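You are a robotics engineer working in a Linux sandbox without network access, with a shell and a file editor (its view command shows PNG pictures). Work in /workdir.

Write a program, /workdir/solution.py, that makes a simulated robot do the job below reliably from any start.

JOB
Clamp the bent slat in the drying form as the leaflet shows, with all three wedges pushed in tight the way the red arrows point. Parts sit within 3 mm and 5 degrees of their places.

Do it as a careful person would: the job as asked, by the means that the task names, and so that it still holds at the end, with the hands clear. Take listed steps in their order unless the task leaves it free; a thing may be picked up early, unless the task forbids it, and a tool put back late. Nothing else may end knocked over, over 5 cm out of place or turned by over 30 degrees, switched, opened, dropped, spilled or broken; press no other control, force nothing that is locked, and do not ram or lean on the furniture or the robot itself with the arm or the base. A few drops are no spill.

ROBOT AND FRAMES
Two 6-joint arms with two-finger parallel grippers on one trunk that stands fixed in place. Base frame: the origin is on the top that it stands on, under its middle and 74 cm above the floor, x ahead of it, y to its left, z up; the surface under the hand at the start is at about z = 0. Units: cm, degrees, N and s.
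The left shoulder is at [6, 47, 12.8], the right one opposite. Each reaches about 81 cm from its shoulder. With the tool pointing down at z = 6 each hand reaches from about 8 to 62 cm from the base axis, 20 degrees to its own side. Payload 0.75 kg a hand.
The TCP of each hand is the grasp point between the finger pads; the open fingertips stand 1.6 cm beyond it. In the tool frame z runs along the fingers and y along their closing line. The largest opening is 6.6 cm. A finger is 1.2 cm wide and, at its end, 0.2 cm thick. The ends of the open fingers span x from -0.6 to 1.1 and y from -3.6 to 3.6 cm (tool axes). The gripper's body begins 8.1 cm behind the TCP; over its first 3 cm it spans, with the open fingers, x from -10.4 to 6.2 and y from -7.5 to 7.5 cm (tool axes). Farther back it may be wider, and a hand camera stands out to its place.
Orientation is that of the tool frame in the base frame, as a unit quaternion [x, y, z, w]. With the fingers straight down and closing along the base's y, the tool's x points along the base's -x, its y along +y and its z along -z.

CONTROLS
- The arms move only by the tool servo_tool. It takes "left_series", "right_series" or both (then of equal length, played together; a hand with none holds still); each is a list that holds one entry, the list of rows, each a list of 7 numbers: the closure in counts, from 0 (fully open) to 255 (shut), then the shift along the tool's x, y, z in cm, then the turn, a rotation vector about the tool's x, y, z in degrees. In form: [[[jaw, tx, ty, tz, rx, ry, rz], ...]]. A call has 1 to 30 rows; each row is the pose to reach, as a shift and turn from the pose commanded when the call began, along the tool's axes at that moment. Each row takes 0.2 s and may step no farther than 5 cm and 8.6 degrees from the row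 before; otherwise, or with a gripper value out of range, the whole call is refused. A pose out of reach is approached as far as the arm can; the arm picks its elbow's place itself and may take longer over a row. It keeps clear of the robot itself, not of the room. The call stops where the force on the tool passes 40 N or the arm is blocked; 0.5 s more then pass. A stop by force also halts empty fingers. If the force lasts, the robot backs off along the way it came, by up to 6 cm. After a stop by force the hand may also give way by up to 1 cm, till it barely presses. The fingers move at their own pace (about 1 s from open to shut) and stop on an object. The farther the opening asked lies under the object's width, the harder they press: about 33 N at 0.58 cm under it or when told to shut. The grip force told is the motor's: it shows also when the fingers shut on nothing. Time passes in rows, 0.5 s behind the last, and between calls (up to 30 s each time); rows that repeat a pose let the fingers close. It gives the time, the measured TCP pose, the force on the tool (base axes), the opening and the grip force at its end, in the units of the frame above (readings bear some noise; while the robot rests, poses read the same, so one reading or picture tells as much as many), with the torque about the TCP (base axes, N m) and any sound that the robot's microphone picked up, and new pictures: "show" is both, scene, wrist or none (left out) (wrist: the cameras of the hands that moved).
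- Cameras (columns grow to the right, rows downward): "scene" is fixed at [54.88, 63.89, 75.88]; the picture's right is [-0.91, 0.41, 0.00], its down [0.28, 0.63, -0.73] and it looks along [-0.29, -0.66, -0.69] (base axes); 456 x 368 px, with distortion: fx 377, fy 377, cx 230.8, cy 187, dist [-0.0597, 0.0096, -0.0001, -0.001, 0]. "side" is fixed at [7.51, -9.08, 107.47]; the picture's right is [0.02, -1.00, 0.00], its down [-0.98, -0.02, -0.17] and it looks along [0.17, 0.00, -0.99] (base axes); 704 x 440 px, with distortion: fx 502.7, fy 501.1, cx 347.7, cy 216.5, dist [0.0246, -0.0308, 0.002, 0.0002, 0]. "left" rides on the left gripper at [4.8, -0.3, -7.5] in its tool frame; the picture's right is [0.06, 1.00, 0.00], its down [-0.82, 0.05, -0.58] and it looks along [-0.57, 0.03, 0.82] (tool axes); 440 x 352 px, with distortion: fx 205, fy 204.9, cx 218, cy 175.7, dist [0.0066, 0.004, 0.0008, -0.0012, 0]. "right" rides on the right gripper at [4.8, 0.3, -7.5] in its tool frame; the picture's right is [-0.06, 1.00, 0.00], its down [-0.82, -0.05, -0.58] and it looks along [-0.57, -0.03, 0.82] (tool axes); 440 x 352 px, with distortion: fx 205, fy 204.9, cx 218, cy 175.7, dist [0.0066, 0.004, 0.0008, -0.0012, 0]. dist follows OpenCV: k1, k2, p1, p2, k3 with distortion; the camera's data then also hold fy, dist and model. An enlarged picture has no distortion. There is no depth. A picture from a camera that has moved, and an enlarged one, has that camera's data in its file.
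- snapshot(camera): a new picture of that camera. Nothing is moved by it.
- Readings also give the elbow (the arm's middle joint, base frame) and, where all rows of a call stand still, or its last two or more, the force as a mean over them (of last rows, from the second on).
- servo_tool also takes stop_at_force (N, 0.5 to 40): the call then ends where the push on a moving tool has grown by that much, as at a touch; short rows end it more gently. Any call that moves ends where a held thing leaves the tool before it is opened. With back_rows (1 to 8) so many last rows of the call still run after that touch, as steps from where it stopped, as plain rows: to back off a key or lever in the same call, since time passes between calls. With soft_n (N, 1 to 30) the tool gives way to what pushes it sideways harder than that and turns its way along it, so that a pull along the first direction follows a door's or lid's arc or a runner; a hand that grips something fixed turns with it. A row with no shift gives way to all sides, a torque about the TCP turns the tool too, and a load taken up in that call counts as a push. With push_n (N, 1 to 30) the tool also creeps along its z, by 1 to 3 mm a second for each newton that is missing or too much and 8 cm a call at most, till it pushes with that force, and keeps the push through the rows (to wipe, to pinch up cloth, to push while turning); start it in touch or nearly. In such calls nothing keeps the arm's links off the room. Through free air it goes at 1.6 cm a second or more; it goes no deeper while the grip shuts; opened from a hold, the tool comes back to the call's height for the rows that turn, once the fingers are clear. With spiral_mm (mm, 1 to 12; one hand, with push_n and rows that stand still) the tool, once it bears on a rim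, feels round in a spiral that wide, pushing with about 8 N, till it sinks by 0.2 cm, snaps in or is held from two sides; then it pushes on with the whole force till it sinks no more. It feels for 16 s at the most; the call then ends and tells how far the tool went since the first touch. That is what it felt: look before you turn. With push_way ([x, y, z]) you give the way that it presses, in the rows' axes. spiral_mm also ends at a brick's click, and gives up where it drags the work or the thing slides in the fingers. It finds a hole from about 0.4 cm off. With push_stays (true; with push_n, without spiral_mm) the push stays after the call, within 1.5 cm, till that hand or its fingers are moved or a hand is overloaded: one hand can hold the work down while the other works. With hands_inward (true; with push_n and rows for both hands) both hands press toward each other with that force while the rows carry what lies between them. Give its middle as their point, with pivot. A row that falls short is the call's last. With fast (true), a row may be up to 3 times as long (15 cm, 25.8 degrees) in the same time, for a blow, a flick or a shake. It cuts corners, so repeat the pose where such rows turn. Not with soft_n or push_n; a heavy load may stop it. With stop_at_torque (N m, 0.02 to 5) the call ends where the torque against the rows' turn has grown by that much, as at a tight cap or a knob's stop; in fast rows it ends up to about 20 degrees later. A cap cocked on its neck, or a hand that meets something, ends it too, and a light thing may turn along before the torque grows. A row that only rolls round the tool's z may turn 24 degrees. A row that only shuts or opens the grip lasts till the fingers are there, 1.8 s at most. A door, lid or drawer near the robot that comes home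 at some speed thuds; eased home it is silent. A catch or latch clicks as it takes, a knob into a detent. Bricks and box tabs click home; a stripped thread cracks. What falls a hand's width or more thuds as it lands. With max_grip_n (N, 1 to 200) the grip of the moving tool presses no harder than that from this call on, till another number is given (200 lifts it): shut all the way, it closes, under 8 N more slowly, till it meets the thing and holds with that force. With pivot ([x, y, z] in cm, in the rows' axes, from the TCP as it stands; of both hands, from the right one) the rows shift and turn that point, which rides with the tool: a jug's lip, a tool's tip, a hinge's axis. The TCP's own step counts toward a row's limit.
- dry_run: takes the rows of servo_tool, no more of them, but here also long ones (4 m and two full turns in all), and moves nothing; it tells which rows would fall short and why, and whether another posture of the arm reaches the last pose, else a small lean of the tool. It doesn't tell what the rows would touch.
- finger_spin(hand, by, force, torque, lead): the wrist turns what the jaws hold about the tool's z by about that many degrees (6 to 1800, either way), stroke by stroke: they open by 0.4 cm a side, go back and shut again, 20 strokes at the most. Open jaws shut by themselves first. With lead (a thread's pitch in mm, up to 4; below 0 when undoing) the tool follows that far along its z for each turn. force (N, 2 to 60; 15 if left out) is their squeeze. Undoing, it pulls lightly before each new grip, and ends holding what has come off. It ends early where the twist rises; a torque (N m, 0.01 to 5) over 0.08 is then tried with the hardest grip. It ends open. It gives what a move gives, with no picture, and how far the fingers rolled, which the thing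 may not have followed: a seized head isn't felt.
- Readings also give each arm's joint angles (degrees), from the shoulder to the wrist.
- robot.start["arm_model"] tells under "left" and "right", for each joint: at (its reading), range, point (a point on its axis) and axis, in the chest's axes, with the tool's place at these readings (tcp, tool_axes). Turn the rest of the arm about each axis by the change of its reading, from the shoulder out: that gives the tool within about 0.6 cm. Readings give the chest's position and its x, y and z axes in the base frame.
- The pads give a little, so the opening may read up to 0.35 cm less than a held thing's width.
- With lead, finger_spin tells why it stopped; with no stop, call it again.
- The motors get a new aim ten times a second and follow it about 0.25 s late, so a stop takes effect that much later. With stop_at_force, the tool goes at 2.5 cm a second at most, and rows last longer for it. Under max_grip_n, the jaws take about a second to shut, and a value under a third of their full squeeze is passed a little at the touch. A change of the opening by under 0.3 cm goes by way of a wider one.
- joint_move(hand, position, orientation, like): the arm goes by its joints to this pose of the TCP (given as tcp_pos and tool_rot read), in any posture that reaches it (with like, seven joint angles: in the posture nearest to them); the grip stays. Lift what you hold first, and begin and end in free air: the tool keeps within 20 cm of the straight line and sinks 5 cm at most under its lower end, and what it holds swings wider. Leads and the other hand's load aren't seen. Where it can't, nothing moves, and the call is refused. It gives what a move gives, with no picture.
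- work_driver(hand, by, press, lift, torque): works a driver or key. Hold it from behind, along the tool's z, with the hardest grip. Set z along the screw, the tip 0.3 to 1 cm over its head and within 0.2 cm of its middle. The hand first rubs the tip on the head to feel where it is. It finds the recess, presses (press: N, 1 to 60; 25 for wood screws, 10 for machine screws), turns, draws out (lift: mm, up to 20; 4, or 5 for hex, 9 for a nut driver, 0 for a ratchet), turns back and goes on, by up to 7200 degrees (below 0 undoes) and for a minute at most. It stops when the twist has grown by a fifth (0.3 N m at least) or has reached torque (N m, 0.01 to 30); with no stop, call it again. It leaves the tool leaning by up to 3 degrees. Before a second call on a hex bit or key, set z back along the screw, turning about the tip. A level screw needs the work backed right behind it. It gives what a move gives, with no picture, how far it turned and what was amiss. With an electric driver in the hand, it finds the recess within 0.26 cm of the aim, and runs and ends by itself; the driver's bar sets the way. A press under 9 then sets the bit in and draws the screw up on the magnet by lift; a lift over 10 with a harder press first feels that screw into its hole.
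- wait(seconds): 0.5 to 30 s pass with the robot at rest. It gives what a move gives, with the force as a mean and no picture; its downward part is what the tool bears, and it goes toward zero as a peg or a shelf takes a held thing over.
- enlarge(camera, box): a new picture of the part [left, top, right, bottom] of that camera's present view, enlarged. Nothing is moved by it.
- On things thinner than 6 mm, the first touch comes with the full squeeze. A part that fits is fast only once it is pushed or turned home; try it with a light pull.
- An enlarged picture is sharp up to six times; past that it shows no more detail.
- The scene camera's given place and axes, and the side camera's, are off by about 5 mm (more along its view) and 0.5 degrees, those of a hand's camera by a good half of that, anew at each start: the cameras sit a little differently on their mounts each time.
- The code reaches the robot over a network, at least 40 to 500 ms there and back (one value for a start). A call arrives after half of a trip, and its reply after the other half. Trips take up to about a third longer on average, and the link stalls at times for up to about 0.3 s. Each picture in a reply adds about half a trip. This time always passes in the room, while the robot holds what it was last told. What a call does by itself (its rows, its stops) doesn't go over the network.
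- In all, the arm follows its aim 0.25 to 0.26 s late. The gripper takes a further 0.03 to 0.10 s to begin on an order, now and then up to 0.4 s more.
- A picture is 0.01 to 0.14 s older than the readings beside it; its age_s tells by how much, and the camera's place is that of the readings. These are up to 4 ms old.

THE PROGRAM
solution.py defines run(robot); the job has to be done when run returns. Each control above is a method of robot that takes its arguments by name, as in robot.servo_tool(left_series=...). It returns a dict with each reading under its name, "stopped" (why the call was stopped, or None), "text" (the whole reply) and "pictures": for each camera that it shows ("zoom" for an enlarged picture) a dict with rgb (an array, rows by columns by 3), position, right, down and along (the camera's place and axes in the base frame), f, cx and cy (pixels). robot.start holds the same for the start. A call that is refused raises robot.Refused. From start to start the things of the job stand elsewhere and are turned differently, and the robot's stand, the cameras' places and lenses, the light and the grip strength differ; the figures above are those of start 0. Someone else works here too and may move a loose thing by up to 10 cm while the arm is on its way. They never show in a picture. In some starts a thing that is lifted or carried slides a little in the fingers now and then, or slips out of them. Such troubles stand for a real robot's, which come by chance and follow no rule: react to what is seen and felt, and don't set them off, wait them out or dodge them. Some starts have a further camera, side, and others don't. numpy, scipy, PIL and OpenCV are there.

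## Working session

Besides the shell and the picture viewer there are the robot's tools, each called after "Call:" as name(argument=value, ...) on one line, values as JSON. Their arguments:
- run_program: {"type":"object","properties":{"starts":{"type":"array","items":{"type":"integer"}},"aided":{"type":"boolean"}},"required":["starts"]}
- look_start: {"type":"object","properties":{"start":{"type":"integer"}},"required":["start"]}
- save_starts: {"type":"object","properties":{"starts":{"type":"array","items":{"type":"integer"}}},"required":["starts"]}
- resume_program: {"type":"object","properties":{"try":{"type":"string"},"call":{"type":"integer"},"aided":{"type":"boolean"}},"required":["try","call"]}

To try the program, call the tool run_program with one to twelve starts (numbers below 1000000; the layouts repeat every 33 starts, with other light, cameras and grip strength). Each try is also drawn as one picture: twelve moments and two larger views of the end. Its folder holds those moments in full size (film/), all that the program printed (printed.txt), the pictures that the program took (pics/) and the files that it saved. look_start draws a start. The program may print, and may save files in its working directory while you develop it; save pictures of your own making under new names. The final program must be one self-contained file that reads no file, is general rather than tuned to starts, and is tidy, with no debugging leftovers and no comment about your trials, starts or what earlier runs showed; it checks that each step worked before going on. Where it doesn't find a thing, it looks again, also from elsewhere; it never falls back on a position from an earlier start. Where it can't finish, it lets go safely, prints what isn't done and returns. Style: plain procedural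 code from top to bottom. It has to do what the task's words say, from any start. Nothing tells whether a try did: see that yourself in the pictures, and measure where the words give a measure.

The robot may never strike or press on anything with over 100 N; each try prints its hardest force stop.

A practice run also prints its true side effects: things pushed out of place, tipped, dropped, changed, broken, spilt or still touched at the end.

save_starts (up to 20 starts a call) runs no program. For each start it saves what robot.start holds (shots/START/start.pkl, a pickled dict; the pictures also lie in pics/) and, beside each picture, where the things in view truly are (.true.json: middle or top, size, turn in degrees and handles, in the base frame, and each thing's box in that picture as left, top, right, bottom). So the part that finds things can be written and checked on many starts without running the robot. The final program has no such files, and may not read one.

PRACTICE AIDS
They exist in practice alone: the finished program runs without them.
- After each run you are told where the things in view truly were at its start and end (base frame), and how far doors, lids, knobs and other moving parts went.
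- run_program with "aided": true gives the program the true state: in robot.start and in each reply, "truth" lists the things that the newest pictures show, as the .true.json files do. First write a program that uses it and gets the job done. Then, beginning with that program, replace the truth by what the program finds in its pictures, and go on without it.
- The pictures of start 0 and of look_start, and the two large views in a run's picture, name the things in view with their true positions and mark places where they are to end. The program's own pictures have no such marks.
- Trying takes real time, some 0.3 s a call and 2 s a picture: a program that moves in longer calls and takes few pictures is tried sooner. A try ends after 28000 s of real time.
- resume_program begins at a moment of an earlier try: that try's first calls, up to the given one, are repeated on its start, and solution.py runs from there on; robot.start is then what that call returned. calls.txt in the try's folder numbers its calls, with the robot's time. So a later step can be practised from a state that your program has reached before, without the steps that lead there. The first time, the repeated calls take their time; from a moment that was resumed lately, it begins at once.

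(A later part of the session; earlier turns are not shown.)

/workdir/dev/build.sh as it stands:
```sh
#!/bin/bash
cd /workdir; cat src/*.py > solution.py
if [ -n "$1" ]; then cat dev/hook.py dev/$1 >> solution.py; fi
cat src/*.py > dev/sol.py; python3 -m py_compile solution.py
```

Call:
run_program(starts=[1011,1020,1023,1024,1025,1026,1028,1029,1031,1034,1036,1039], aided=true)

```text
start 1011: the program ran to its end; ended at 1074 s after 665 calls; force stops 0; side effects: none; picture: runs/068_start1011/film.png
truly, at the start (base frame, cm): bent slat middle [23.4, 26.3, 2.6], turned -165.0 degrees; curved clamping block middle [34.9, 37.0, 1.5], turned -179.0 degrees; bench dog middle [39.4, -14.4, 3.8], turned -161.0 degrees; wedge middle [32.3, -44.1, 2.1], turned 55.0 degrees; bench dog middle [8.8, -8.0, 3.8], turned -73.0 degrees; wedge middle [3.3, -19.4, 2.1], turned 109.0 degrees; bench dog middle [18.4, -40.9, 3.8], turned 117.0 degrees; wedge middle [37.8, -33.6, 2.1], turned 113.0 degrees; dog stand middle [25.0, -25.0, 1.3], turned -90.0 degrees; leaflet middle [52.7, -1.5, 13.3], turned -90.0 degrees
truly, at the end (base frame, cm): bent slat middle [26.5, -1.5, 5.4], turned -90.0 degrees; curved clamping block middle [25.0, -1.3, 4.3], turned -90.0 degrees; bench dog middle [21.1, 10.0, 4.6], turned -175.0 degrees; wedge middle [21.4, -1.3, 4.9], turned -96.0 degrees; bench dog middle [21.0, -12.5, 4.6], turned 69.0 degrees; wedge middle [23.0, -11.9, 4.9], turned -78.0 degrees; bench dog middle [19.3, -1.2, 4.6], turned -57.0 degrees; wedge middle [23.1, 9.2, 4.9], turned -114.0 degrees; dog stand middle [25.0, -25.0, 1.3], turned -90.0 degrees; round peg middle [37.0, 64.0, 2.3], turned -90.0 degrees; narrow slat middle [29.7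, 64.7, 1.0], turned -3.0 degrees; wide splat middle [21.2, 64.7, 1.0], turned -1.0 degrees; peg stand middle [37.0, 66.5, 0.9], turned -90.0 degrees; round peg middle [37.0, 69.0, 2.3], turned -90.0 degrees; narrow slat middle [12.5, 64.7, 1.0], turned 2.0 degrees
trouble: the slat isn't seen at its place
the slat is clamped

start 1020: the program ran to its end; ended at 1160 s after 776 calls; force stops 0; side effects: none; picture: runs/068_start1020/film.png
truly, at the start (base frame, cm): bent slat middle [31.3, 23.5, 2.6], turned -168.0 degrees; curved clamping block middle [36.7, 41.1, 1.5], turned 29.0 degrees; bench dog middle [48.9, 4.6, 1.2], turned 88.0 degrees; wedge middle [16.2, -35.4, 2.1], turned 7.0 degrees; bench dog middle [17.8, -17.6, 3.8], turned -123.0 degrees; wedge middle [47.1, -11.3, 2.1], turned -68.0 degrees; bench dog middle [36.1, -22.3, 3.4], turned 57.0 degrees; wedge middle [46.9, -44.1, 2.1], turned 67.0 degrees; dog stand middle [35.0, -25.0, 1.3], turned -90.0 degrees; leaflet middle [62.6, -10.9, 13.3], turned -90.0 degrees
truly, at the end (base frame, cm): bent slat middle [36.5, -1.4, 5.4], turned -90.0 degrees; curved clamping block middle [35.0, -1.6, 4.3], turned -90.0 degrees; bench dog middle [31.0, -12.4, 4.6], turned 12.0 degrees; wedge middle [31.4, -1.4, 4.9], turned -96.0 degrees; bench dog middle [29.3, -1.3, 4.6], turned -11.0 degrees; wedge middle [33.0, -11.9, 4.9], turned -78.0 degrees; bench dog middle [31.1, 9.9, 4.6], turned -147.0 degrees; wedge middle [33.1, 9.2, 4.9], turned -114.0 degrees; dog stand middle [35.0, -25.0, 1.3], turned -90.0 degrees; wide splat middle [31.2, 64.7, 1.0], turned -1.0 degrees; narrow slat middle [22.5, 64.7, 1.0], turned 2.0 degrees; narrow slat middle [39.7, 64.7, 1.0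], turned -3.0 degrees; round peg middle [47.0, 64.0, 2.3], turned -90.0 degrees; peg stand middle [47.0, 66.5, 0.9], turned -90.0 degrees; round peg middle [47.0, 69.0, 2.3], turned -90.0 degrees
the slat is clamped

start 1023: the program ran to its end; ended at 998 s after 645 calls; force stops 0; side effects: none; picture: runs/068_start1023/film.png
truly, at the start (base frame, cm): bent slat middle [18.2, 4.5, 2.6], turned 92.0 degrees; curved clamping block middle [41.2, 29.2, 1.5], turned 21.0 degrees; bench dog middle [45.4, -16.2, 3.8], turned 171.0 degrees; wedge middle [18.1, -33.1, 2.1], turned -138.0 degrees; bench dog middle [28.2, -32.7, 3.8], turned 45.0 degrees; wedge middle [42.7, -34.1, 2.1], turned 153.0 degrees; bench dog middle [47.3, -11.7, 3.8], turned 113.0 degrees; wedge middle [47.4, 3.3, 2.1], turned -85.0 degrees; dog stand middle [35.0, -25.0, 1.3], turned -90.0 degrees; leaflet middle [61.4, -4.6, 13.3], turned -88.0 degrees
truly, at the end (base frame, cm): bent slat middle [36.5, -1.6, 5.4], turned -90.0 degrees; curved clamping block middle [35.0, -1.3, 4.3], turned -90.0 degrees; bench dog middle [29.3, -1.2, 4.6], turned -127.0 degrees; wedge middle [31.4, -1.3, 4.9], turned -96.0 degrees; bench dog middle [31.1, 9.9, 4.6], turned 15.0 degrees; wedge middle [33.1, 9.2, 4.9], turned -114.0 degrees; bench dog middle [31.0, -12.5, 4.6], turned 20.0 degrees; wedge middle [33.0, -11.9, 4.9], turned -78.0 degrees; dog stand middle [35.0, -25.0, 1.3], turned -90.0 degrees; wide splat middle [31.2, 64.7, 1.0], turned -1.0 degrees; narrow slat middle [22.5, 64.7, 1.0], turned 2.0 degrees; narrow slat middle [39.7, 64.7, 1.0], turned -3.0 degrees
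trouble: the fingers don't get behind the block
trouble: the block isn't seen at its place
the slat is clamped

start 1024: the program ran to its end; ended at 978 s after 633 calls; force stops 0; side effects: none; picture: runs/068_start1024/film.png
truly, at the start (base frame, cm): bent slat middle [30.4, 16.4, 2.6], turned -162.0 degrees; curved clamping block middle [32.4, 33.7, 1.5], turned -8.0 degrees; bench dog middle [48.5, -20.8, 1.2], turned -89.0 degrees; wedge middle [21.7, -38.4, 2.1], turned -46.0 degrees; bench dog middle [47.6, -30.3, 3.8], turned -77.0 degrees; wedge middle [21.1, -22.0, 2.1], turned -100.0 degrees; bench dog middle [47.5, -13.0, 3.8], turned -175.0 degrees; wedge middle [41.4, -45.1, 2.1], turned -72.0 degrees; dog stand middle [35.0, -35.0, 1.3], turned -90.0 degrees; leaflet middle [62.2, -12.7, 13.3], turned -90.0 degrees
truly, at the end (base frame, cm): bent slat middle [36.5, -11.3, 5.4], turned -90.0 degrees; curved clamping block middle [35.0, -11.6, 4.3], turned -90.0 degrees; bench dog middle [31.0, -22.4, 4.6], turned -18.0 degrees; wedge middle [33.0, -21.9, 4.9], turned -78.0 degrees; bench dog middle [31.1, 0.0, 4.6], turned -128.0 degrees; wedge middle [31.4, -11.3, 4.9], turned -96.0 degrees; bench dog middle [29.3, -11.2, 4.6], turned 153.0 degrees; wedge middle [33.1, -0.7, 4.9], turned -114.0 degrees; dog stand middle [35.0, -35.0, 1.3], turned -90.0 degrees; wide splat middle [31.2, 54.7, 1.0], turned -1.0 degrees; narrow slat middle [22.5, 54.7, 1.0], turned 2.0 degrees; narrow slat middle [39.7, 54.7, 1.0], turned -3.0 degrees; round peg middle [47.0, 54.0, 2.3], turned -90.0 degrees; peg stand middle [47.0, 56.5, 0.9], turned -90.0 degrees; round peg middle [47.0, 59.0, 2.3], turned -90.0 degrees
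the slat is clamped

start 1025: the program ran to its end; ended at 1271 s after 809 calls; force stops 0; side effects: none; picture: runs/068_start1025/film.png
truly, at the start (base frame, cm): bent slat middle [39.9, 10.2, 2.6], turned 135.0 degrees; curved clamping block middle [31.2, 32.0, 1.5], turned 178.0 degrees; bench dog middle [10.2, -31.5, 3.8], turned 96.0 degrees; wedge middle [21.2, -56.9, 2.1], turned -83.0 degrees; bench dog middle [49.2, -9.9, 1.2], turned -89.0 degrees; wedge middle [17.6, -8.2, 2.1], turned -9.0 degrees; bench dog middle [21.4, -18.9, 3.8], turned -94.0 degrees; wedge middle [30.9, -53.9, 2.1], turned 167.0 degrees; dog stand middle [35.0, -35.0, 1.3], turned -90.0 degrees; leaflet middle [62.7, -11.5, 13.3], turned -90.0 degrees
truly, at the end (base frame, cm): bent slat middle [36.5, -11.7, 5.4], turned -90.0 degrees; curved clamping block middle [35.0, -11.3, 4.3], turned -90.0 degrees; bench dog middle [29.3, -11.2, 4.6], turned -118.0 degrees; wedge middle [33.0, -21.9, 4.9], turned -78.0 degrees; bench dog middle [30.9, -22.5, 4.6], turned -13.0 degrees; wedge middle [31.4, -11.3, 4.9], turned -96.0 degrees; bench dog middle [31.1, -0.1, 4.6], turned -149.0 degrees; wedge middle [33.1, -0.8, 4.9], turned -114.0 degrees; dog stand middle [35.0, -35.0, 1.3], turned -90.0 degrees; wide splat middle [31.2, 54.7, 1.0], turned -1.0 degrees; narrow slat middle [22.5, 54.7, 1.0], turned 2.0 degrees; narrow slat middle [39.7, 54.7, 1.0], turned -3.0 degrees; round peg middle [47.0, 54.0, 2.3], turned -90.0 degrees; peg stand middle [47.0, 56.5, 0.9], turned -90.0 degrees; round peg middle [47.0, 59.0, 2.3], turned -90.0 degrees
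trouble: the wedge isn't in the fingers as it should be
trouble: the right arm was stopped on its way: stopped in row 2 (right hand): the held thing left the tool; the commanded pose is now the measured one
the slat is clamped

start 1026: the program ran to its end; ended at 1029 s after 629 calls; force stops 0; side effects: none; picture: runs/068_start1026/film.png
truly, at the start (base frame, cm): bent slat middle [31.7, 23.7, 2.6], turned 173.0 degrees; curved clamping block middle [47.4, 42.5, 1.5], turned 28.0 degrees; bench dog middle [20.5, -20.8, 1.2], turned 106.0 degrees; wedge middle [22.0, -39.7, 2.1], turned -154.0 degrees; bench dog middle [8.1, -20.7, 3.8], turned -50.0 degrees; wedge middle [10.0, -6.6, 2.1], turned -133.0 degrees; bench dog middle [20.7, 6.5, 3.8], turned -157.0 degrees; wedge middle [31.2, -36.2, 2.1], turned -86.0 degrees; dog stand middle [35.0, -25.0, 1.3], turned -90.0 degrees; leaflet middle [56.3, -10.1, 13.3], turned -94.0 degrees
truly, at the end (base frame, cm): bent slat middle [36.5, -1.7, 5.4], turned -90.0 degrees; curved clamping block middle [35.0, -1.7, 4.3], turned -90.0 degrees; bench dog middle [31.0, -12.5, 4.6], turned -132.0 degrees; wedge middle [33.0, -11.9, 4.9], turned -77.0 degrees; bench dog middle [29.3, -1.2, 4.6], turned 13.0 degrees; wedge middle [33.1, 9.2, 4.9], turned -113.0 degrees; bench dog middle [31.1, 9.9, 4.6], turned -11.0 degrees; wedge middle [31.4, -1.3, 4.9], turned -95.0 degrees; dog stand middle [35.0, -25.0, 1.3], turned -90.0 degrees; wide splat middle [31.2, 64.7, 1.0], turned -1.0 degrees; narrow slat middle [22.5, 64.7, 1.0], turned 2.0 degrees; narrow slat middle [39.7, 64.7, 1.0], turned -3.0 degrees; peg stand middle [47.0, 66.5, 0.9], turned -90.0 degrees
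the slat is clamped

start 1028: the program ran to its end; ended at 831 s after 628 calls; force stops 0; side effects: none; picture: runs/068_start1028/film.png
truly, at the start (base frame, cm): bent slat middle [29.0, 24.0, 2.6], turned 23.0 degrees; curved clamping block middle [43.9, 42.8, 1.5], turned 4.0 degrees; bench dog middle [52.6, -33.7, 3.8], turned 85.0 degrees; wedge middle [57.1, -25.4, 2.1], turned 26.0 degrees; bench dog middle [19.9, -3.1, 3.8], turned 6.0 degrees; wedge middle [24.7, -39.3, 2.1], turned 147.0 degrees; bench dog middle [31.5, -22.3, 3.4], turned 22.0 degrees; wedge middle [17.7, -21.4, 2.1], turned -31.0 degrees; dog stand middle [35.0, -25.0, 1.3], turned -90.0 degrees; leaflet middle [60.7, 7.8, 13.3], turned -90.0 degrees
truly, at the end (base frame, cm): bent slat middle [36.5, -1.4, 5.4], turned -90.0 degrees; curved clamping block middle [35.0, -1.3, 4.3], turned -90.0 degrees; bench dog middle [29.3, -1.2, 4.6], turned 80.0 degrees; wedge middle [33.0, -11.9, 4.9], turned -78.0 degrees; bench dog middle [31.1, 10.0, 4.6], turned 80.0 degrees; wedge middle [31.4, -1.3, 4.9], turned -96.0 degrees; bench dog middle [31.0, -12.5, 4.6], turned 120.0 degrees; wedge middle [33.1, 9.2, 4.9], turned -114.0 degrees; dog stand middle [35.0, -25.1, 1.3], turned -90.0 degrees; wide splat middle [31.2, 64.7, 1.0], turned -1.0 degrees; narrow slat middle [39.7, 64.7, 1.0], turned -3.0 degrees; narrow slat middle [22.5, 64.7, 1.0], turned 2.0 degrees; round peg middle [47.0, 64.0, 2.3], turned -90.0 degrees; peg stand middle [47.0, 66.5, 0.9], turned -90.0 degrees; round peg middle [47.0, 69.0, 2.3], turned -90.0 degrees
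the slat is clamped

start 1029: the program ran to its end; ended at 887 s after 624 calls; force stops 0; side effects: none; picture: runs/068_start1029/film.png
truly, at the start (base frame, cm): bent slat middle [33.6, 21.4, 2.6], turned -8.0 degrees; curved clamping block middle [33.6, 40.9, 1.5], turned 28.0 degrees; bench dog middle [47.3, -42.2, 3.8], turned 176.0 degrees; wedge middle [30.0, -40.8, 2.1], turned -171.0 degrees; bench dog middle [13.0, -24.0, 3.8], turned 69.0 degrees; wedge middle [52.9, -30.8, 2.1], turned 24.0 degrees; bench dog middle [48.5, -3.6, 3.8], turned 40.0 degrees; wedge middle [49.1, -13.7, 2.1], turned -103.0 degrees; dog stand middle [35.0, -25.0, 1.3], turned -90.0 degrees; leaflet middle [62.7, -1.5, 13.3], turned -90.0 degrees
truly, at the end (base frame, cm): bent slat middle [36.5, -1.5, 5.4], turned -90.0 degrees; curved clamping block middle [35.0, -1.7, 4.3], turned -90.0 degrees; bench dog middle [29.3, -1.3, 4.6], turned 125.0 degrees; wedge middle [31.4, -1.4, 4.9], turned -94.0 degrees; bench dog middle [31.1, 9.9, 4.6], turned 161.0 degrees; wedge middle [33.0, -11.9, 4.9], turned -77.0 degrees; bench dog middle [31.0, -12.4, 4.6], turned -8.0 degrees; wedge middle [33.1, 9.2, 4.9], turned -113.0 degrees; dog stand middle [35.0, -25.0, 1.3], turned -90.0 degrees; wide splat middle [31.2, 64.7, 1.0], turned -1.0 degrees; narrow slat middle [22.5, 64.7, 1.0], turned 2.0 degrees; narrow slat middle [39.7, 64.7, 1.0], turned -3.0 degrees; round peg middle [47.0, 64.0, 2.3], turned -90.0 degrees; peg stand middle [47.0, 66.5, 0.9], turned -90.0 degrees; round peg middle [47.0, 69.0, 2.3], turned -90.0 degrees
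trouble: the left arm was stopped on its way: stopped in row 10 (left hand): the held thing left the tool; the commanded pose is now the measured one
trouble: the block isn't in the fingers as it should be
the part is put down by feel: the block isn't in the fingers as it should be
the slat is clamped

start 1031: the program ran to its end; ended at 913 s after 619 calls; force stops 0; side effects: none; picture: runs/068_start1031/film.png
truly, at the start (base frame, cm): bent slat middle [37.5, 19.6, 2.6], turned 11.0 degrees; curved clamping block middle [37.0, 35.1, 1.5], turned -19.0 degrees; bench dog middle [19.2, -24.9, 3.8], turned -172.0 degrees; wedge middle [46.8, -28.7, 2.1], turned -88.0 degrees; bench dog middle [21.3, 1.9, 3.8], turned 103.0 degrees; wedge middle [28.0, -32.0, 2.1], turned 32.0 degrees; bench dog middle [53.4, -36.4, 3.8], turned 121.0 degrees; wedge middle [23.8, -41.6, 2.1], turned -59.0 degrees; dog stand middle [35.0, -25.0, 1.3], turned -90.0 degrees; leaflet middle [62.7, -1.5, 13.3], turned -90.0 degrees
truly, at the end (base frame, cm): bent slat middle [36.5, -1.6, 5.4], turned -90.0 degrees; curved clamping block middle [35.0, -1.3, 4.3], turned -90.0 degrees; bench dog middle [29.3, -1.2, 4.6], turned -174.0 degrees; wedge middle [33.1, 9.2, 4.9], turned -114.0 degrees; bench dog middle [31.1, 9.9, 4.6], turned -150.0 degrees; wedge middle [33.0, -11.9, 4.9], turned -78.0 degrees; bench dog middle [30.9, -12.4, 4.6], turned 79.0 degrees; wedge middle [31.4, -1.3, 4.9], turned -96.0 degrees; dog stand middle [35.0, -25.0, 1.3], turned -90.0 degrees; wide splat middle [31.2, 64.7, 1.0], turned -1.0 degrees; narrow slat middle [22.5, 64.7, 1.0], turned 2.0 degrees; narrow slat middle [39.7, 64.7, 1.0], turned -3.0 degrees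; round peg middle [47.0, 64.0, 2.3], turned -90.0 degrees; peg stand middle [47.0, 66.5, 0.9], turned -90.0 degrees
the slat is clamped

start 1034: the program ran to its end; ended at 855 s after 590 calls; force stops 0; side effects: none; picture: runs/068_start1034/film.png
truly, at the start (base frame, cm): bent slat middle [35.8, 23.0, 2.6], turned 177.0 degrees; curved clamping block middle [31.9, 35.7, 1.5], turned -176.0 degrees; bench dog middle [45.8, -35.7, 3.8], turned -110.0 degrees; wedge middle [-1.1, -10.9, 2.1], turned 122.0 degrees; bench dog middle [42.4, -29.6, 3.8], turned 98.0 degrees; wedge middle [28.7, -35.4, 2.1], turned -4.0 degrees; bench dog middle [37.3, -37.4, 3.8], turned -72.0 degrees; wedge middle [20.1, -38.1, 2.1], turned 167.0 degrees; round peg middle [37.0, 64.0, 2.3], turned -90.0 degrees; peg stand middle [37.0, 66.5, 0.9], turned -90.0 degrees; narrow slat middle [29.7, 64.7, 1.0], turned -3.0 degrees; round peg middle [37.0, 69.0, 2.3], turned -90.0 degrees; dog stand middle [25.0, -25.0, 1.3], turned -90.0 degrees; wide splat middle [21.2, 64.7, 1.0], turned -1.0 degrees; narrow slat middle [12.5, 64.7, 1.0], turned 2.0 degrees; leaflet middle [48.3, -4.3, 13.3], turned -83.0 degrees
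truly, at the end (base frame, cm): bent slat middle [26.5, -1.6, 5.4], turned -90.0 degrees; curved clamping block middle [25.0, -1.6, 4.3], turned -90.0 degrees; bench dog middle [21.1, 10.0, 4.6], turned -151.0 degrees; wedge middle [21.4, -1.3, 4.9], turned -96.0 degrees; bench dog middle [21.0, -12.4, 4.6], turned 37.0 degrees; wedge middle [23.1, 9.2, 4.9], turned -114.0 degrees; bench dog middle [19.3, -1.2, 4.6], turned -123.0 degrees; wedge middle [23.0, -11.9, 4.9], turned -77.0 degrees; dog stand middle [25.0, -25.0, 1.3], turned -90.0 degrees; round peg middle [37.0, 64.0, 2.3], turned -90.0 degrees; narrow slat middle [29.7, 64.7, 1.0], turned -3.0 degrees; wide splat middle [21.2, 64.7, 1.0], turned -1.0 degrees; peg stand middle [37.0, 66.5, 0.9], turned -90.0 degrees; round peg middle [37.0, 69.0, 2.3], turned -90.0 degrees; narrow slat middle [12.5, 64.7, 1.0], turned 2.0 degrees
the slat is clamped

start 1036: the program ran to its end; ended at 954 s after 605 calls; force stops 0; side effects: none; picture: runs/068_start1036/film.png
truly, at the start (base frame, cm): bent slat middle [18.9, 3.2, 2.6], turned -93.0 degrees; curved clamping block middle [31.8, 34.6, 1.5], turned -177.0 degrees; bench dog middle [47.8, -25.4, 3.8], turned 175.0 degrees; wedge middle [10.7, -25.8, 2.1], turned -136.0 degrees; bench dog middle [19.1, -14.7, 3.8], turned -177.0 degrees; wedge middle [30.8, -38.8, 2.1], turned 131.0 degrees; bench dog middle [14.0, -35.5, 3.8], turned 119.0 degrees; wedge middle [52.7, -31.1, 2.1], turned 80.0 degrees; round peg middle [47.0, 64.0, 2.3], turned -90.0 degrees; narrow slat middle [39.7, 64.7, 1.0], turned -3.0 degrees; wide splat middle [31.2, 64.7, 1.0], turned -1.0 degrees; peg stand middle [47.0, 66.5, 0.9], turned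 -90.0 degrees; round peg middle [47.0, 69.0, 2.3], turned -90.0 degrees; narrow slat middle [22.5, 64.7, 1.0], turned 2.0 degrees; dog stand middle [35.0, -25.0, 1.3], turned -90.0 degrees
truly, at the end (base frame, cm): bent slat middle [36.5, -1.4, 5.4], turned -90.0 degrees; curved clamping block middle [35.0, -1.7, 4.3], turned -90.0 degrees; bench dog middle [31.1, 9.9, 4.6], turned 145.0 degrees; wedge middle [31.4, -1.3, 4.9], turned -96.0 degrees; bench dog middle [29.3, -1.2, 4.6], turned 34.0 degrees; wedge middle [33.1, 9.2, 4.9], turned -113.0 degrees; bench dog middle [31.0, -12.5, 4.6], turned -164.0 degrees; wedge middle [33.0, -11.9, 4.9], turned -77.0 degrees; dog stand middle [35.0, -25.0, 1.3], turned -90.0 degrees; wide splat middle [31.2, 64.7, 1.0], turned -1.0 degrees; narrow slat middle [22.5, 64.7, 1.0], turned 2.0 degrees; narrow slat middle [39.7, 64.7, 1.0], turned -3.0 degrees; peg stand middle [47.0, 66.5, 0.9], turned -90.0 degrees
trouble: the block isn't in the fingers as it should be
the slat is clamped

start 1039: the program ran to its end; ended at 1337 s after 758 calls; force stops 0; side effects: none; picture: runs/068_start1039/film.png
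truly, at the start (base frame, cm): bent slat middle [25.4, 15.2, 2.6], turned -166.0 degrees; curved clamping block middle [27.7, 30.8, 1.5], turned -19.0 degrees; bench dog middle [20.9, -50.5, 3.8], turned 88.0 degrees; wedge middle [55.4, -39.3, 2.1], turned 2.0 degrees; bench dog middle [34.3, -32.5, 1.2], turned 84.0 degrees; wedge middle [30.5, -46.2, 2.1], turned -97.0 degrees; bench dog middle [49.6, -32.0, 3.8], turned 41.0 degrees; wedge middle [9.2, -29.0, 2.1], turned -68.0 degrees; round peg middle [47.0, 54.0, 2.3], turned -90.0 degrees; narrow slat middle [39.7, 54.7, 1.0], turned -3.0 degrees; round peg middle [47.0, 59.0, 2.3], turned -90.0 degrees; wide splat middle [31.2, 54.7, 1.0], turned -1.0 degrees; peg stand middle [47.0, 56.5, 0.9], turned -90.0 degrees; dog stand middle [35.4, -35.9, 1.3], turned -98.0 degrees; narrow slat middle [22.5, 54.7, 1.0], turned 2.0 degrees
truly, at the end (base frame, cm): bent slat middle [36.5, -11.3, 5.4], turned -90.0 degrees; curved clamping block middle [35.0, -11.6, 4.3], turned -90.0 degrees; bench dog middle [29.3, -11.2, 4.6], turned 99.0 degrees; wedge middle [33.0, -21.8, 4.9], turned -77.0 degrees; bench dog middle [30.9, -22.4, 4.6], turned 147.0 degrees; wedge middle [33.1, -0.7, 4.9], turned -113.0 degrees; bench dog middle [31.1, 0.0, 4.6], turned 12.0 degrees; wedge middle [31.4, -11.3, 4.9], turned -95.0 degrees; dog stand middle [35.4, -35.9, 1.3], turned -98.0 degrees; wide splat middle [31.2, 54.7, 1.0], turned -1.0 degrees; narrow slat middle [22.5, 54.7, 1.0], turned 2.0 degrees; narrow slat middle [39.7, 54.7, 1.0], turned -3.0 degrees; round peg middle [47.0, 54.0, 2.3], turned -90.0 degrees; peg stand middle [47.0, 56.5, 0.9], turned -90.0 degrees; round peg middle [47.0, 59.0, 2.3], turned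 -90.0 degrees
the slat is clamped
```

```bash
cd /workdir; cat /tmp/kina.txt /tmp/kinb.txt | cut -c1-4 | sort | uniq -c; grep -h FAIL /tmp/kina.txt /tmp/kinb.txt | cut -c1-260; pgrep -f kin.py | wc -l
```

```text
      1 FAIL
    263 ok  
FAIL 27 dog2 moved[  5.6 -33.9] y169 r14:15 T(there is no way to grip the dog an|fetch,shove_clear,plan_shove) T(there is no way to grip the dog an|fetch,shove_clear,plan_shove) T(there is no way to grip the dog an|fetch,shove_clear,plan_shove) T(there is no w
0
```

```bash
cd /workdir; cp solution_final_d.py solution.py; diff -rq src src_ctx12b; grep -B16 -A22 "PRINT trouble: the fingers don't get behind" runs/068_start1023/out.txt | cut -c1-190
```

```text
 216.5    lies block True v[29] share 0.93 n 97  change [-0.21 -0.29  0.08  0.    0.02  0.38]
 220.2    lies block True v[30] share 0.94 n 98  change [-0.   -0.   -0.02  0.01  0.04  0.03]
 226.0     feel left beyond 0 left [ 0.01 -0.1  -0.09] F [0.4, -0.7, 3.2]
 229.2  pick block True opening 1.93
 241.2    in hand v[31] share 1.00 n 32 change [ 0.01  0.    0.05 -0.23 -2.44  0.46] opening 1.93
 241.2    form v[31] share 0.98 n 41 [ 0.   -0.05 -0.01 -0.01 -0.01 -0.03]
 249.1     feel left beyond 0.25 left [ 0.07 -0.07  0.04] F [0.9, 0.1, 7.9]
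 249.1  let go left [ 0.07 -0.11  0.03  0.02  0.04  0.16] F [0.9, 0.1, 7.9]
 259.8    form v[32] share 0.95 n 275 [-0.    0.01 -0.   -0.1  -0.06  0.12]
 259.8    lies block True v[32] share 0.91 n 176  change [ 0.01  0.22 -0.03  0.01 -0.52  0.7 ]
 259.8  ERROR block None [-3.09  0.22 -0.03  0.01 -0.52  0.7 ]
 259.8  push block left [28.42 -1.21  5.05] yaw -173.8 tilt 28.9 length 3.09
 263.6    form v[33] share 0.91 n 130 [ 0.06 -0.03 -0.02 -0.19  0.19  0.  ]
 263.6    lies block True v[33] share 0.94 n 171  change [ 0.05 -0.12 -0.08 -0.01 -0.31  0.19]
 263.6  still there True
 272.9     feel left beyond 0 left [ 0.   -0.14  2.12] F [-0.1, 0.9, 6.8]
 272.9 PRINT trouble: the fingers don't get behind the block
 275.2 STEP slat None
 281.1    form v[34] share 0.81 n 159 [ 0.02 -0.07  0.02 -0.09  0.08  0.02]
 281.1    lies slat True v[34] share 0.97 n 150  change [ 0.01 -0.01 -0.02 -0.02 -0.09 -0.13]
 281.1  ERROR slat None [ 0.01 -0.01 -0.02 -0.02 -0.09 -0.13]
 281.1 STEP block None
 285.4    form v[35] share 0.87 n 250 [ 0.03 -0.01 -0.01 -0.06 -0.07  0.13]
 285.4    lies block False v[35] share 0.50 n 83 ['0.44', '0.50'] change [ 0.  0.  0.  0.  0. -0.]
 296.0    form v[36] share 0.75 n 141 [ 0.04 -0.03 -0.03  0.06  0.18  0.01]
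 296.0    lies block False v[36] share 0.26 n 42 ['0.22', '0.24'] change [ 0.  0.  0.  0.  0. -0.]
 296.0 PRINT trouble: the block isn't seen at its place
 310.4   search block [37, 38] ['[28.92  1.31  3.92] yaw -1.0 tilt 0.2 t0.84'] cpu 0.9
 310.4 STEP slat None
 316.3    form v[39] share 0.87 n 153 [ 0.04 -0.08  0.06 -0.09  0.07  0.  ]
 316.3    lies slat True v[39] share 0.97 n 153  change [ 0.   -0.01 -0.02 -0.04 -0.12 -0.15]
 316.3  ERROR slat None [ 0.   -0.01 -0.02 -0.04 -0.12 -0.15]
 316.3 STEP block None
 316.3   plan block [28.92  1.31  3.92] cost 0.5 right 60 True cpu 0.7
 316.3  PICK block right [28.91  0.58  4.72] yaw 89.1 tilt 14.0 -> [30.15 -2.51  4.79] yaw 89.3 tilt 14.0
 329.1    lies block True v[40] share 0.96 n 97  change [-0.04 -0.06 -0.03  0.08  0.02 -0.13]
 332.8    lies block True v[41] share 0.97 n 101  change [ 0.04 -0.14 -0.06 -0.05  0.12 -0.01]
 338.6     feel right beyond 0 left [ 0.04 -0.02  0.06] F [0.5, 1.9, 2.5]
 342.1  pick block True opening 1.93
```

```bash
cd /workdir && grep -B10 -A12 "PRINT the part is put down by feel" runs/068_start1029/out.txt | cut -c1-190
```

```text
 222.8    lies slat True v[31] share 0.99 n 178  change [-0.    0.04  0.    0.02  0.12 -0.  ]
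 222.8  ERROR slat None [-0.    0.04  0.    0.02  0.12 -0.  ]
 222.8 STEP block None
 222.8   plan block [33.09 41.18  1.33] cost 0.7 left 7 True cpu 0.5
 222.8  PICK block left [32.39 41.01  2.13] yaw 14.2 tilt 14.0 -> [29.76 -0.76  4.91] yaw -89.9 tilt 14.0
 234.9    lies block True v[32] share 0.95 n 94  change [ 0.05 -0.04  0.07  0.09  0.04  0.02]
 238.3    lies block True v[33] share 0.96 n 98  change [ 0.04  0.   -0.02  0.09  0.09  0.01]
 242.7     feel left beyond 0 left [ 0.01 -0.03 -0.08] F [0.4, 0.1, 1.4]
 245.8 PRINT trouble: the block isn't in the fingers as it should be
 246.8     send left {} moved [-0.07  0.    0.03] F [-1.2, 0.4, 0.5] stopped in row 2 (left hand): the held thing left the tool; the commanded pose is now the measured one []
 248.7 PRINT the part is put down by feel: the block isn't in the fingers as it should be
 248.7  let go left [-0.  0.  0. -0. -0. -0.] F [-0.2, 0.0, -4.2]
 265.9   search block [35, 36] ['[33.02 41.33  1.36] yaw 102.0 tilt 0.4 t0.74'] cpu 0.4
 265.9 STEP slat None
 275.3    form v[37] share 0.91 n 193 [ 0.03 -0.05 -0.06 -0.2  -0.05 -0.09]
 275.3    lies slat True v[37] share 0.99 n 177  change [-0.    0.03  0.01  0.03  0.14  0.03]
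 275.3  ERROR slat None [-0.    0.03  0.01  0.03  0.14  0.03]
 275.3 STEP block None
 275.3   plan block [33.02 41.33  1.36] cost 0.7 left 7 True cpu 0.5
 275.3  PICK block left [32.31 41.19  2.16] yaw 12.1 tilt 13.9 -> [29.76 -0.76  4.91] yaw -89.9 tilt 14.0
 288.2    lies block True v[38] share 0.95 n 95  change [0.03 0.06 0.04 0.06 0.08 0.01]
 291.6    lies block True v[39] share 0.95 n 97  change [-0.01 -0.08 -0.03  0.08  0.06  0.15]
 296.1     feel left beyond 0 left [-0.04 -0.   -0.01] F [0.9, -0.8, 2.1]
```

```bash
cd /workdir && dev/build.sh && awk 'length>120' solution.py | head; wc -l solution.py; grep -n -i "glare\|truth\|debug\|open(" solution.py | head; python3 -m pyflakes solution.py 2>&1 | head; cp solution.py solution_final_e.py; md5sum solution.py solution_final_d.py; diff solution_final_d.py solution.py | head -300
```

```text
2278 solution.py
python3.13: No module named pyflakes
b350d8265403832c7e683bdcb9519f0a  solution.py
d83a26e1d8b91b7954947726e1d194a8  solution_final_d.py
13a14
> from scipy.special import ndtr
679c680,681
< # A view holds a picture's features (log brightness, red over green, green over blue) and where it was taken.
---
> # A view holds a picture's channels (log blue, green and red), its features (log brightness, red over green, green
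> # over blue) and where it was taken.
728c730
<             "opening": reply[hand + "_grip_width"], "drift": np.eye(4), "glare": rgb[..., 0] > 246,
---
>             "opening": reply[hand + "_grip_width"], "drift": np.eye(4), "channels": log[..., ::-1],
949d950
<     "overexposed wedge": [(0.6, 0.2, 0.1, 0.04, 0.18, 0.17, 0.05)],
958a960,961
> COLOUR_TO_CHANNELS = np.array([[1, -1 / 2, 1 / 6], [1, 0, -1 / 3], [1, 1 / 2, 1 / 6]])
> CLIPPED = np.log(253)
1007c1010,1013
<     """Features less those of the table nearby, which takes out the light's colour and its fall-off."""
---
>     """Channels less those of the table nearby, which takes out the light's colour and its fall-off.
> 
>     Where the table is overexposed, its clipped channels are made up from its colour elsewhere.
>     """
1011,1012c1017,1018
<     coarse = view["features"][4::8, 4::8][:len(rays), :rays.shape[1]]
<     samples = WORLD["table_colours"][view["hand"]]
---
>     coarse = view["channels"][4::8, 4::8][:len(rays), :rays.shape[1]]
>     steps, samples = np.diff(coarse, prepend=0), WORLD["table_colours"][view["hand"]]
1014c1020,1021
<         samples.append(np.median(coarse[table], axis=0))
---
>         darkest = coarse.mean(2) <= np.percentile(coarse.mean(2)[table], 10)
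>         samples.append(np.median(steps[table & (darkest | (coarse.max(2) < CLIPPED - 0.03))], axis=0))
1016,1019c1023,1040
<     weight = np.float32(table * np.exp(-norm((coarse - usual) / [1.0, 0.09, 0.09], axis=2) ** 2))[..., None]
<     sums = cv2.GaussianBlur(np.dstack([coarse * weight, weight]), (0, 0), view["focal"][0] / 50)
<     local = np.float32((sums[..., :3] + 0.003 * usual) / (sums[..., 3:] + 0.003))
<     return view["features"] - cv2.resize(local, view["mask"].shape[::-1])
---
>     steps = np.where(coarse > CLIPPED, np.maximum(steps, usual), steps)
>     weight = np.float32(table * np.exp(-norm((steps - usual) / [1.0, 0.09, 0.09], axis=2) ** 2))[..., None]
>     sums = cv2.GaussianBlur(np.float32(np.dstack([steps * weight, weight])), (0, 0), view["focal"][0] / 50)
>     local = np.float32(np.cumsum((sums[..., :3] + 0.003 * usual) / (sums[..., 3:] + 0.003), axis=2))
>     return view["channels"] - cv2.resize(local, view["mask"].shape[::-1])
> 
> 
> def swatch_density(channels, clipped, swatch):
>     """How well each pixel fits a swatch, channel by channel; a clipped one only tells that it is at least so bright."""
>     axes = COLOUR_TO_CHANNELS * swatch[4:]
>     root, mean = np.float32(np.linalg.cholesky(axes @ axes.T)), np.float32(COLOUR_TO_CHANNELS @ swatch[1:4])
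>     density, scores = swatch[0] / 2, []
>     for k in range(3):
>         score = (channels[..., k] - mean[k] - sum(map(np.multiply, root[k], scores))) / root[k, k]
>         fit = np.exp(-score ** 2 / 2) / root[k, k]
>         fit[clipped[..., k]] = ndtr(-score[clipped[..., k]]) / 0.12
>         density, scores = density * fit, scores + [np.where(clipped[..., k], np.maximum(score, 0), score)]
>     return density
1023c1044
<     """For each kind of part, how much each pixel looks like it (from -1 to 1), and the fixtures' depth."""
---
>     """For each kind of part, how much each pixel looks like it (from -1 to 1); also the fixtures' depth and sheen."""
1025,1030c1046,1048
<         light, red, yellow = np.moveaxis(against_table(view), 2, 0)
<         colour = (light, red + yellow, red - yellow)
<         density = {name: sum(share / np.prod(numbers[3:]) * np.exp(-0.5 * sum(
<             ((channel - mean) / spread) ** 2 for channel, mean, spread in zip(colour, numbers[:3], numbers[3:])))
<             for share, *numbers in swatches).astype(np.float32) for name, swatches in COLOURS.items()}
<         density["wedge"] += view["glare"] * density["overexposed wedge"]
---
>         channels, clipped = against_table(view), view["channels"] > CLIPPED
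>         density = {name: sum(swatch_density(channels, clipped, swatch) for swatch in swatches)
>                    for name, swatches in COLOURS.items()}
1032c1050
<         form, view["depth"] = (cv2.resize(depth, light.shape[::-1], interpolation=cv2.INTER_NEAREST)
---
>         form, view["depth"] = (cv2.resize(depth, view["mask"].shape[::-1], interpolation=cv2.INTER_NEAREST)
1039a1058
>         view["sheen"] = (form == 500) & (channels[..., 0] > np.maximum(channels[..., 2], 0.15))
1044c1063
<     """Per view: the camera, and a picture of likeness and free depth from which the known parts are taken out."""
---
>     """Per view: the camera, and a picture of likeness, free depth and sheen with the known parts taken out."""
1051c1070,1071
<             layer = np.dstack([likeness(view)[kind], view["depth"]])
---
>             like = likeness(view)[kind]
>             layer = np.dstack([like, view["depth"], view["sheen"] & (like < 0)])
1065,1066c1085,1086
<                 cv2.fillConvexPoly(layer, hull, (-0.3, 500))
<                 cv2.polylines(layer, [hull], True, (-0.3, 500), 3)
---
>                 cv2.fillConvexPoly(layer, hull, (-0.3, 500, 0))
>                 cv2.polylines(layer, [hull], True, (-0.3, 500, 0), 3)
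1070c1090,1093
<     """For each pose, the likeness summed over the part's outline in all views, and the area seen."""
---
>     """For each pose, the likeness summed over the part's outline in all views, and the area seen.
> 
>     A level face may mirror the lamp; where it looks pale, it counts as not seen.
>     """
1071a1095
>     level = poses[:, 2, :3] @ skin[:, 3:6].T > 0.95
1079a1104
>         weight *= 1 - level * found[..., 2]
1324a1350,1355
> def spare_wedge_grip(axes, along):
>     """Nearer the thin end, for a wedge whose thick end is hemmed in; it would be in the dog's way at the goal."""
>     grip = make_grip(axes, (along, 0, WEDGE_HEIGHT / 2 - 0.95), 1.78 - 0.2 * along, 2 + 1.5 * along)
>     return {**grip, "spare": True}
> 
> 
1354c1385,1387
<     + [flat_wedge_grip(pointing_down(yaw, tilt)) for yaw in (0, 180) for tilt in (-46, -40, -20, 0, 20, 40, 46)],
---
>     + [flat_wedge_grip(pointing_down(yaw, tilt)) for yaw in (0, 180) for tilt in (-46, -40, -20, 0, 20, 40, 46)]
>     + [spare_wedge_grip(pointing_down(yaw, tilt), along)
>        for yaw in (0, 180) for tilt in range(-32, 33, 16) for along in (0, 1.4)],
1524a1558
>     puts = {key: put for key, put in puts.items() if "spare" not in GRIPS[kind][key[1]]}
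1954c1988,1989
<     """Pushes a part that no grip fits round into the open, and finds it there."""
---
>     """Pushes a part that no grip fits round into the open, and finds it anew whether that works or not."""
>     thing["lost"] = True
2001c2036
<         return np.hypot(x, y) < 0.4 and -0.9 < z < 0.35 and norm(tilt) < 4.5
---
>         return np.hypot(x, y) < 0.7 and -0.9 < z < 0.35 and norm(tilt) < 4.5
2121a2157
>         dog["pose"] = form_pose() @ place_of("dog", station)
```

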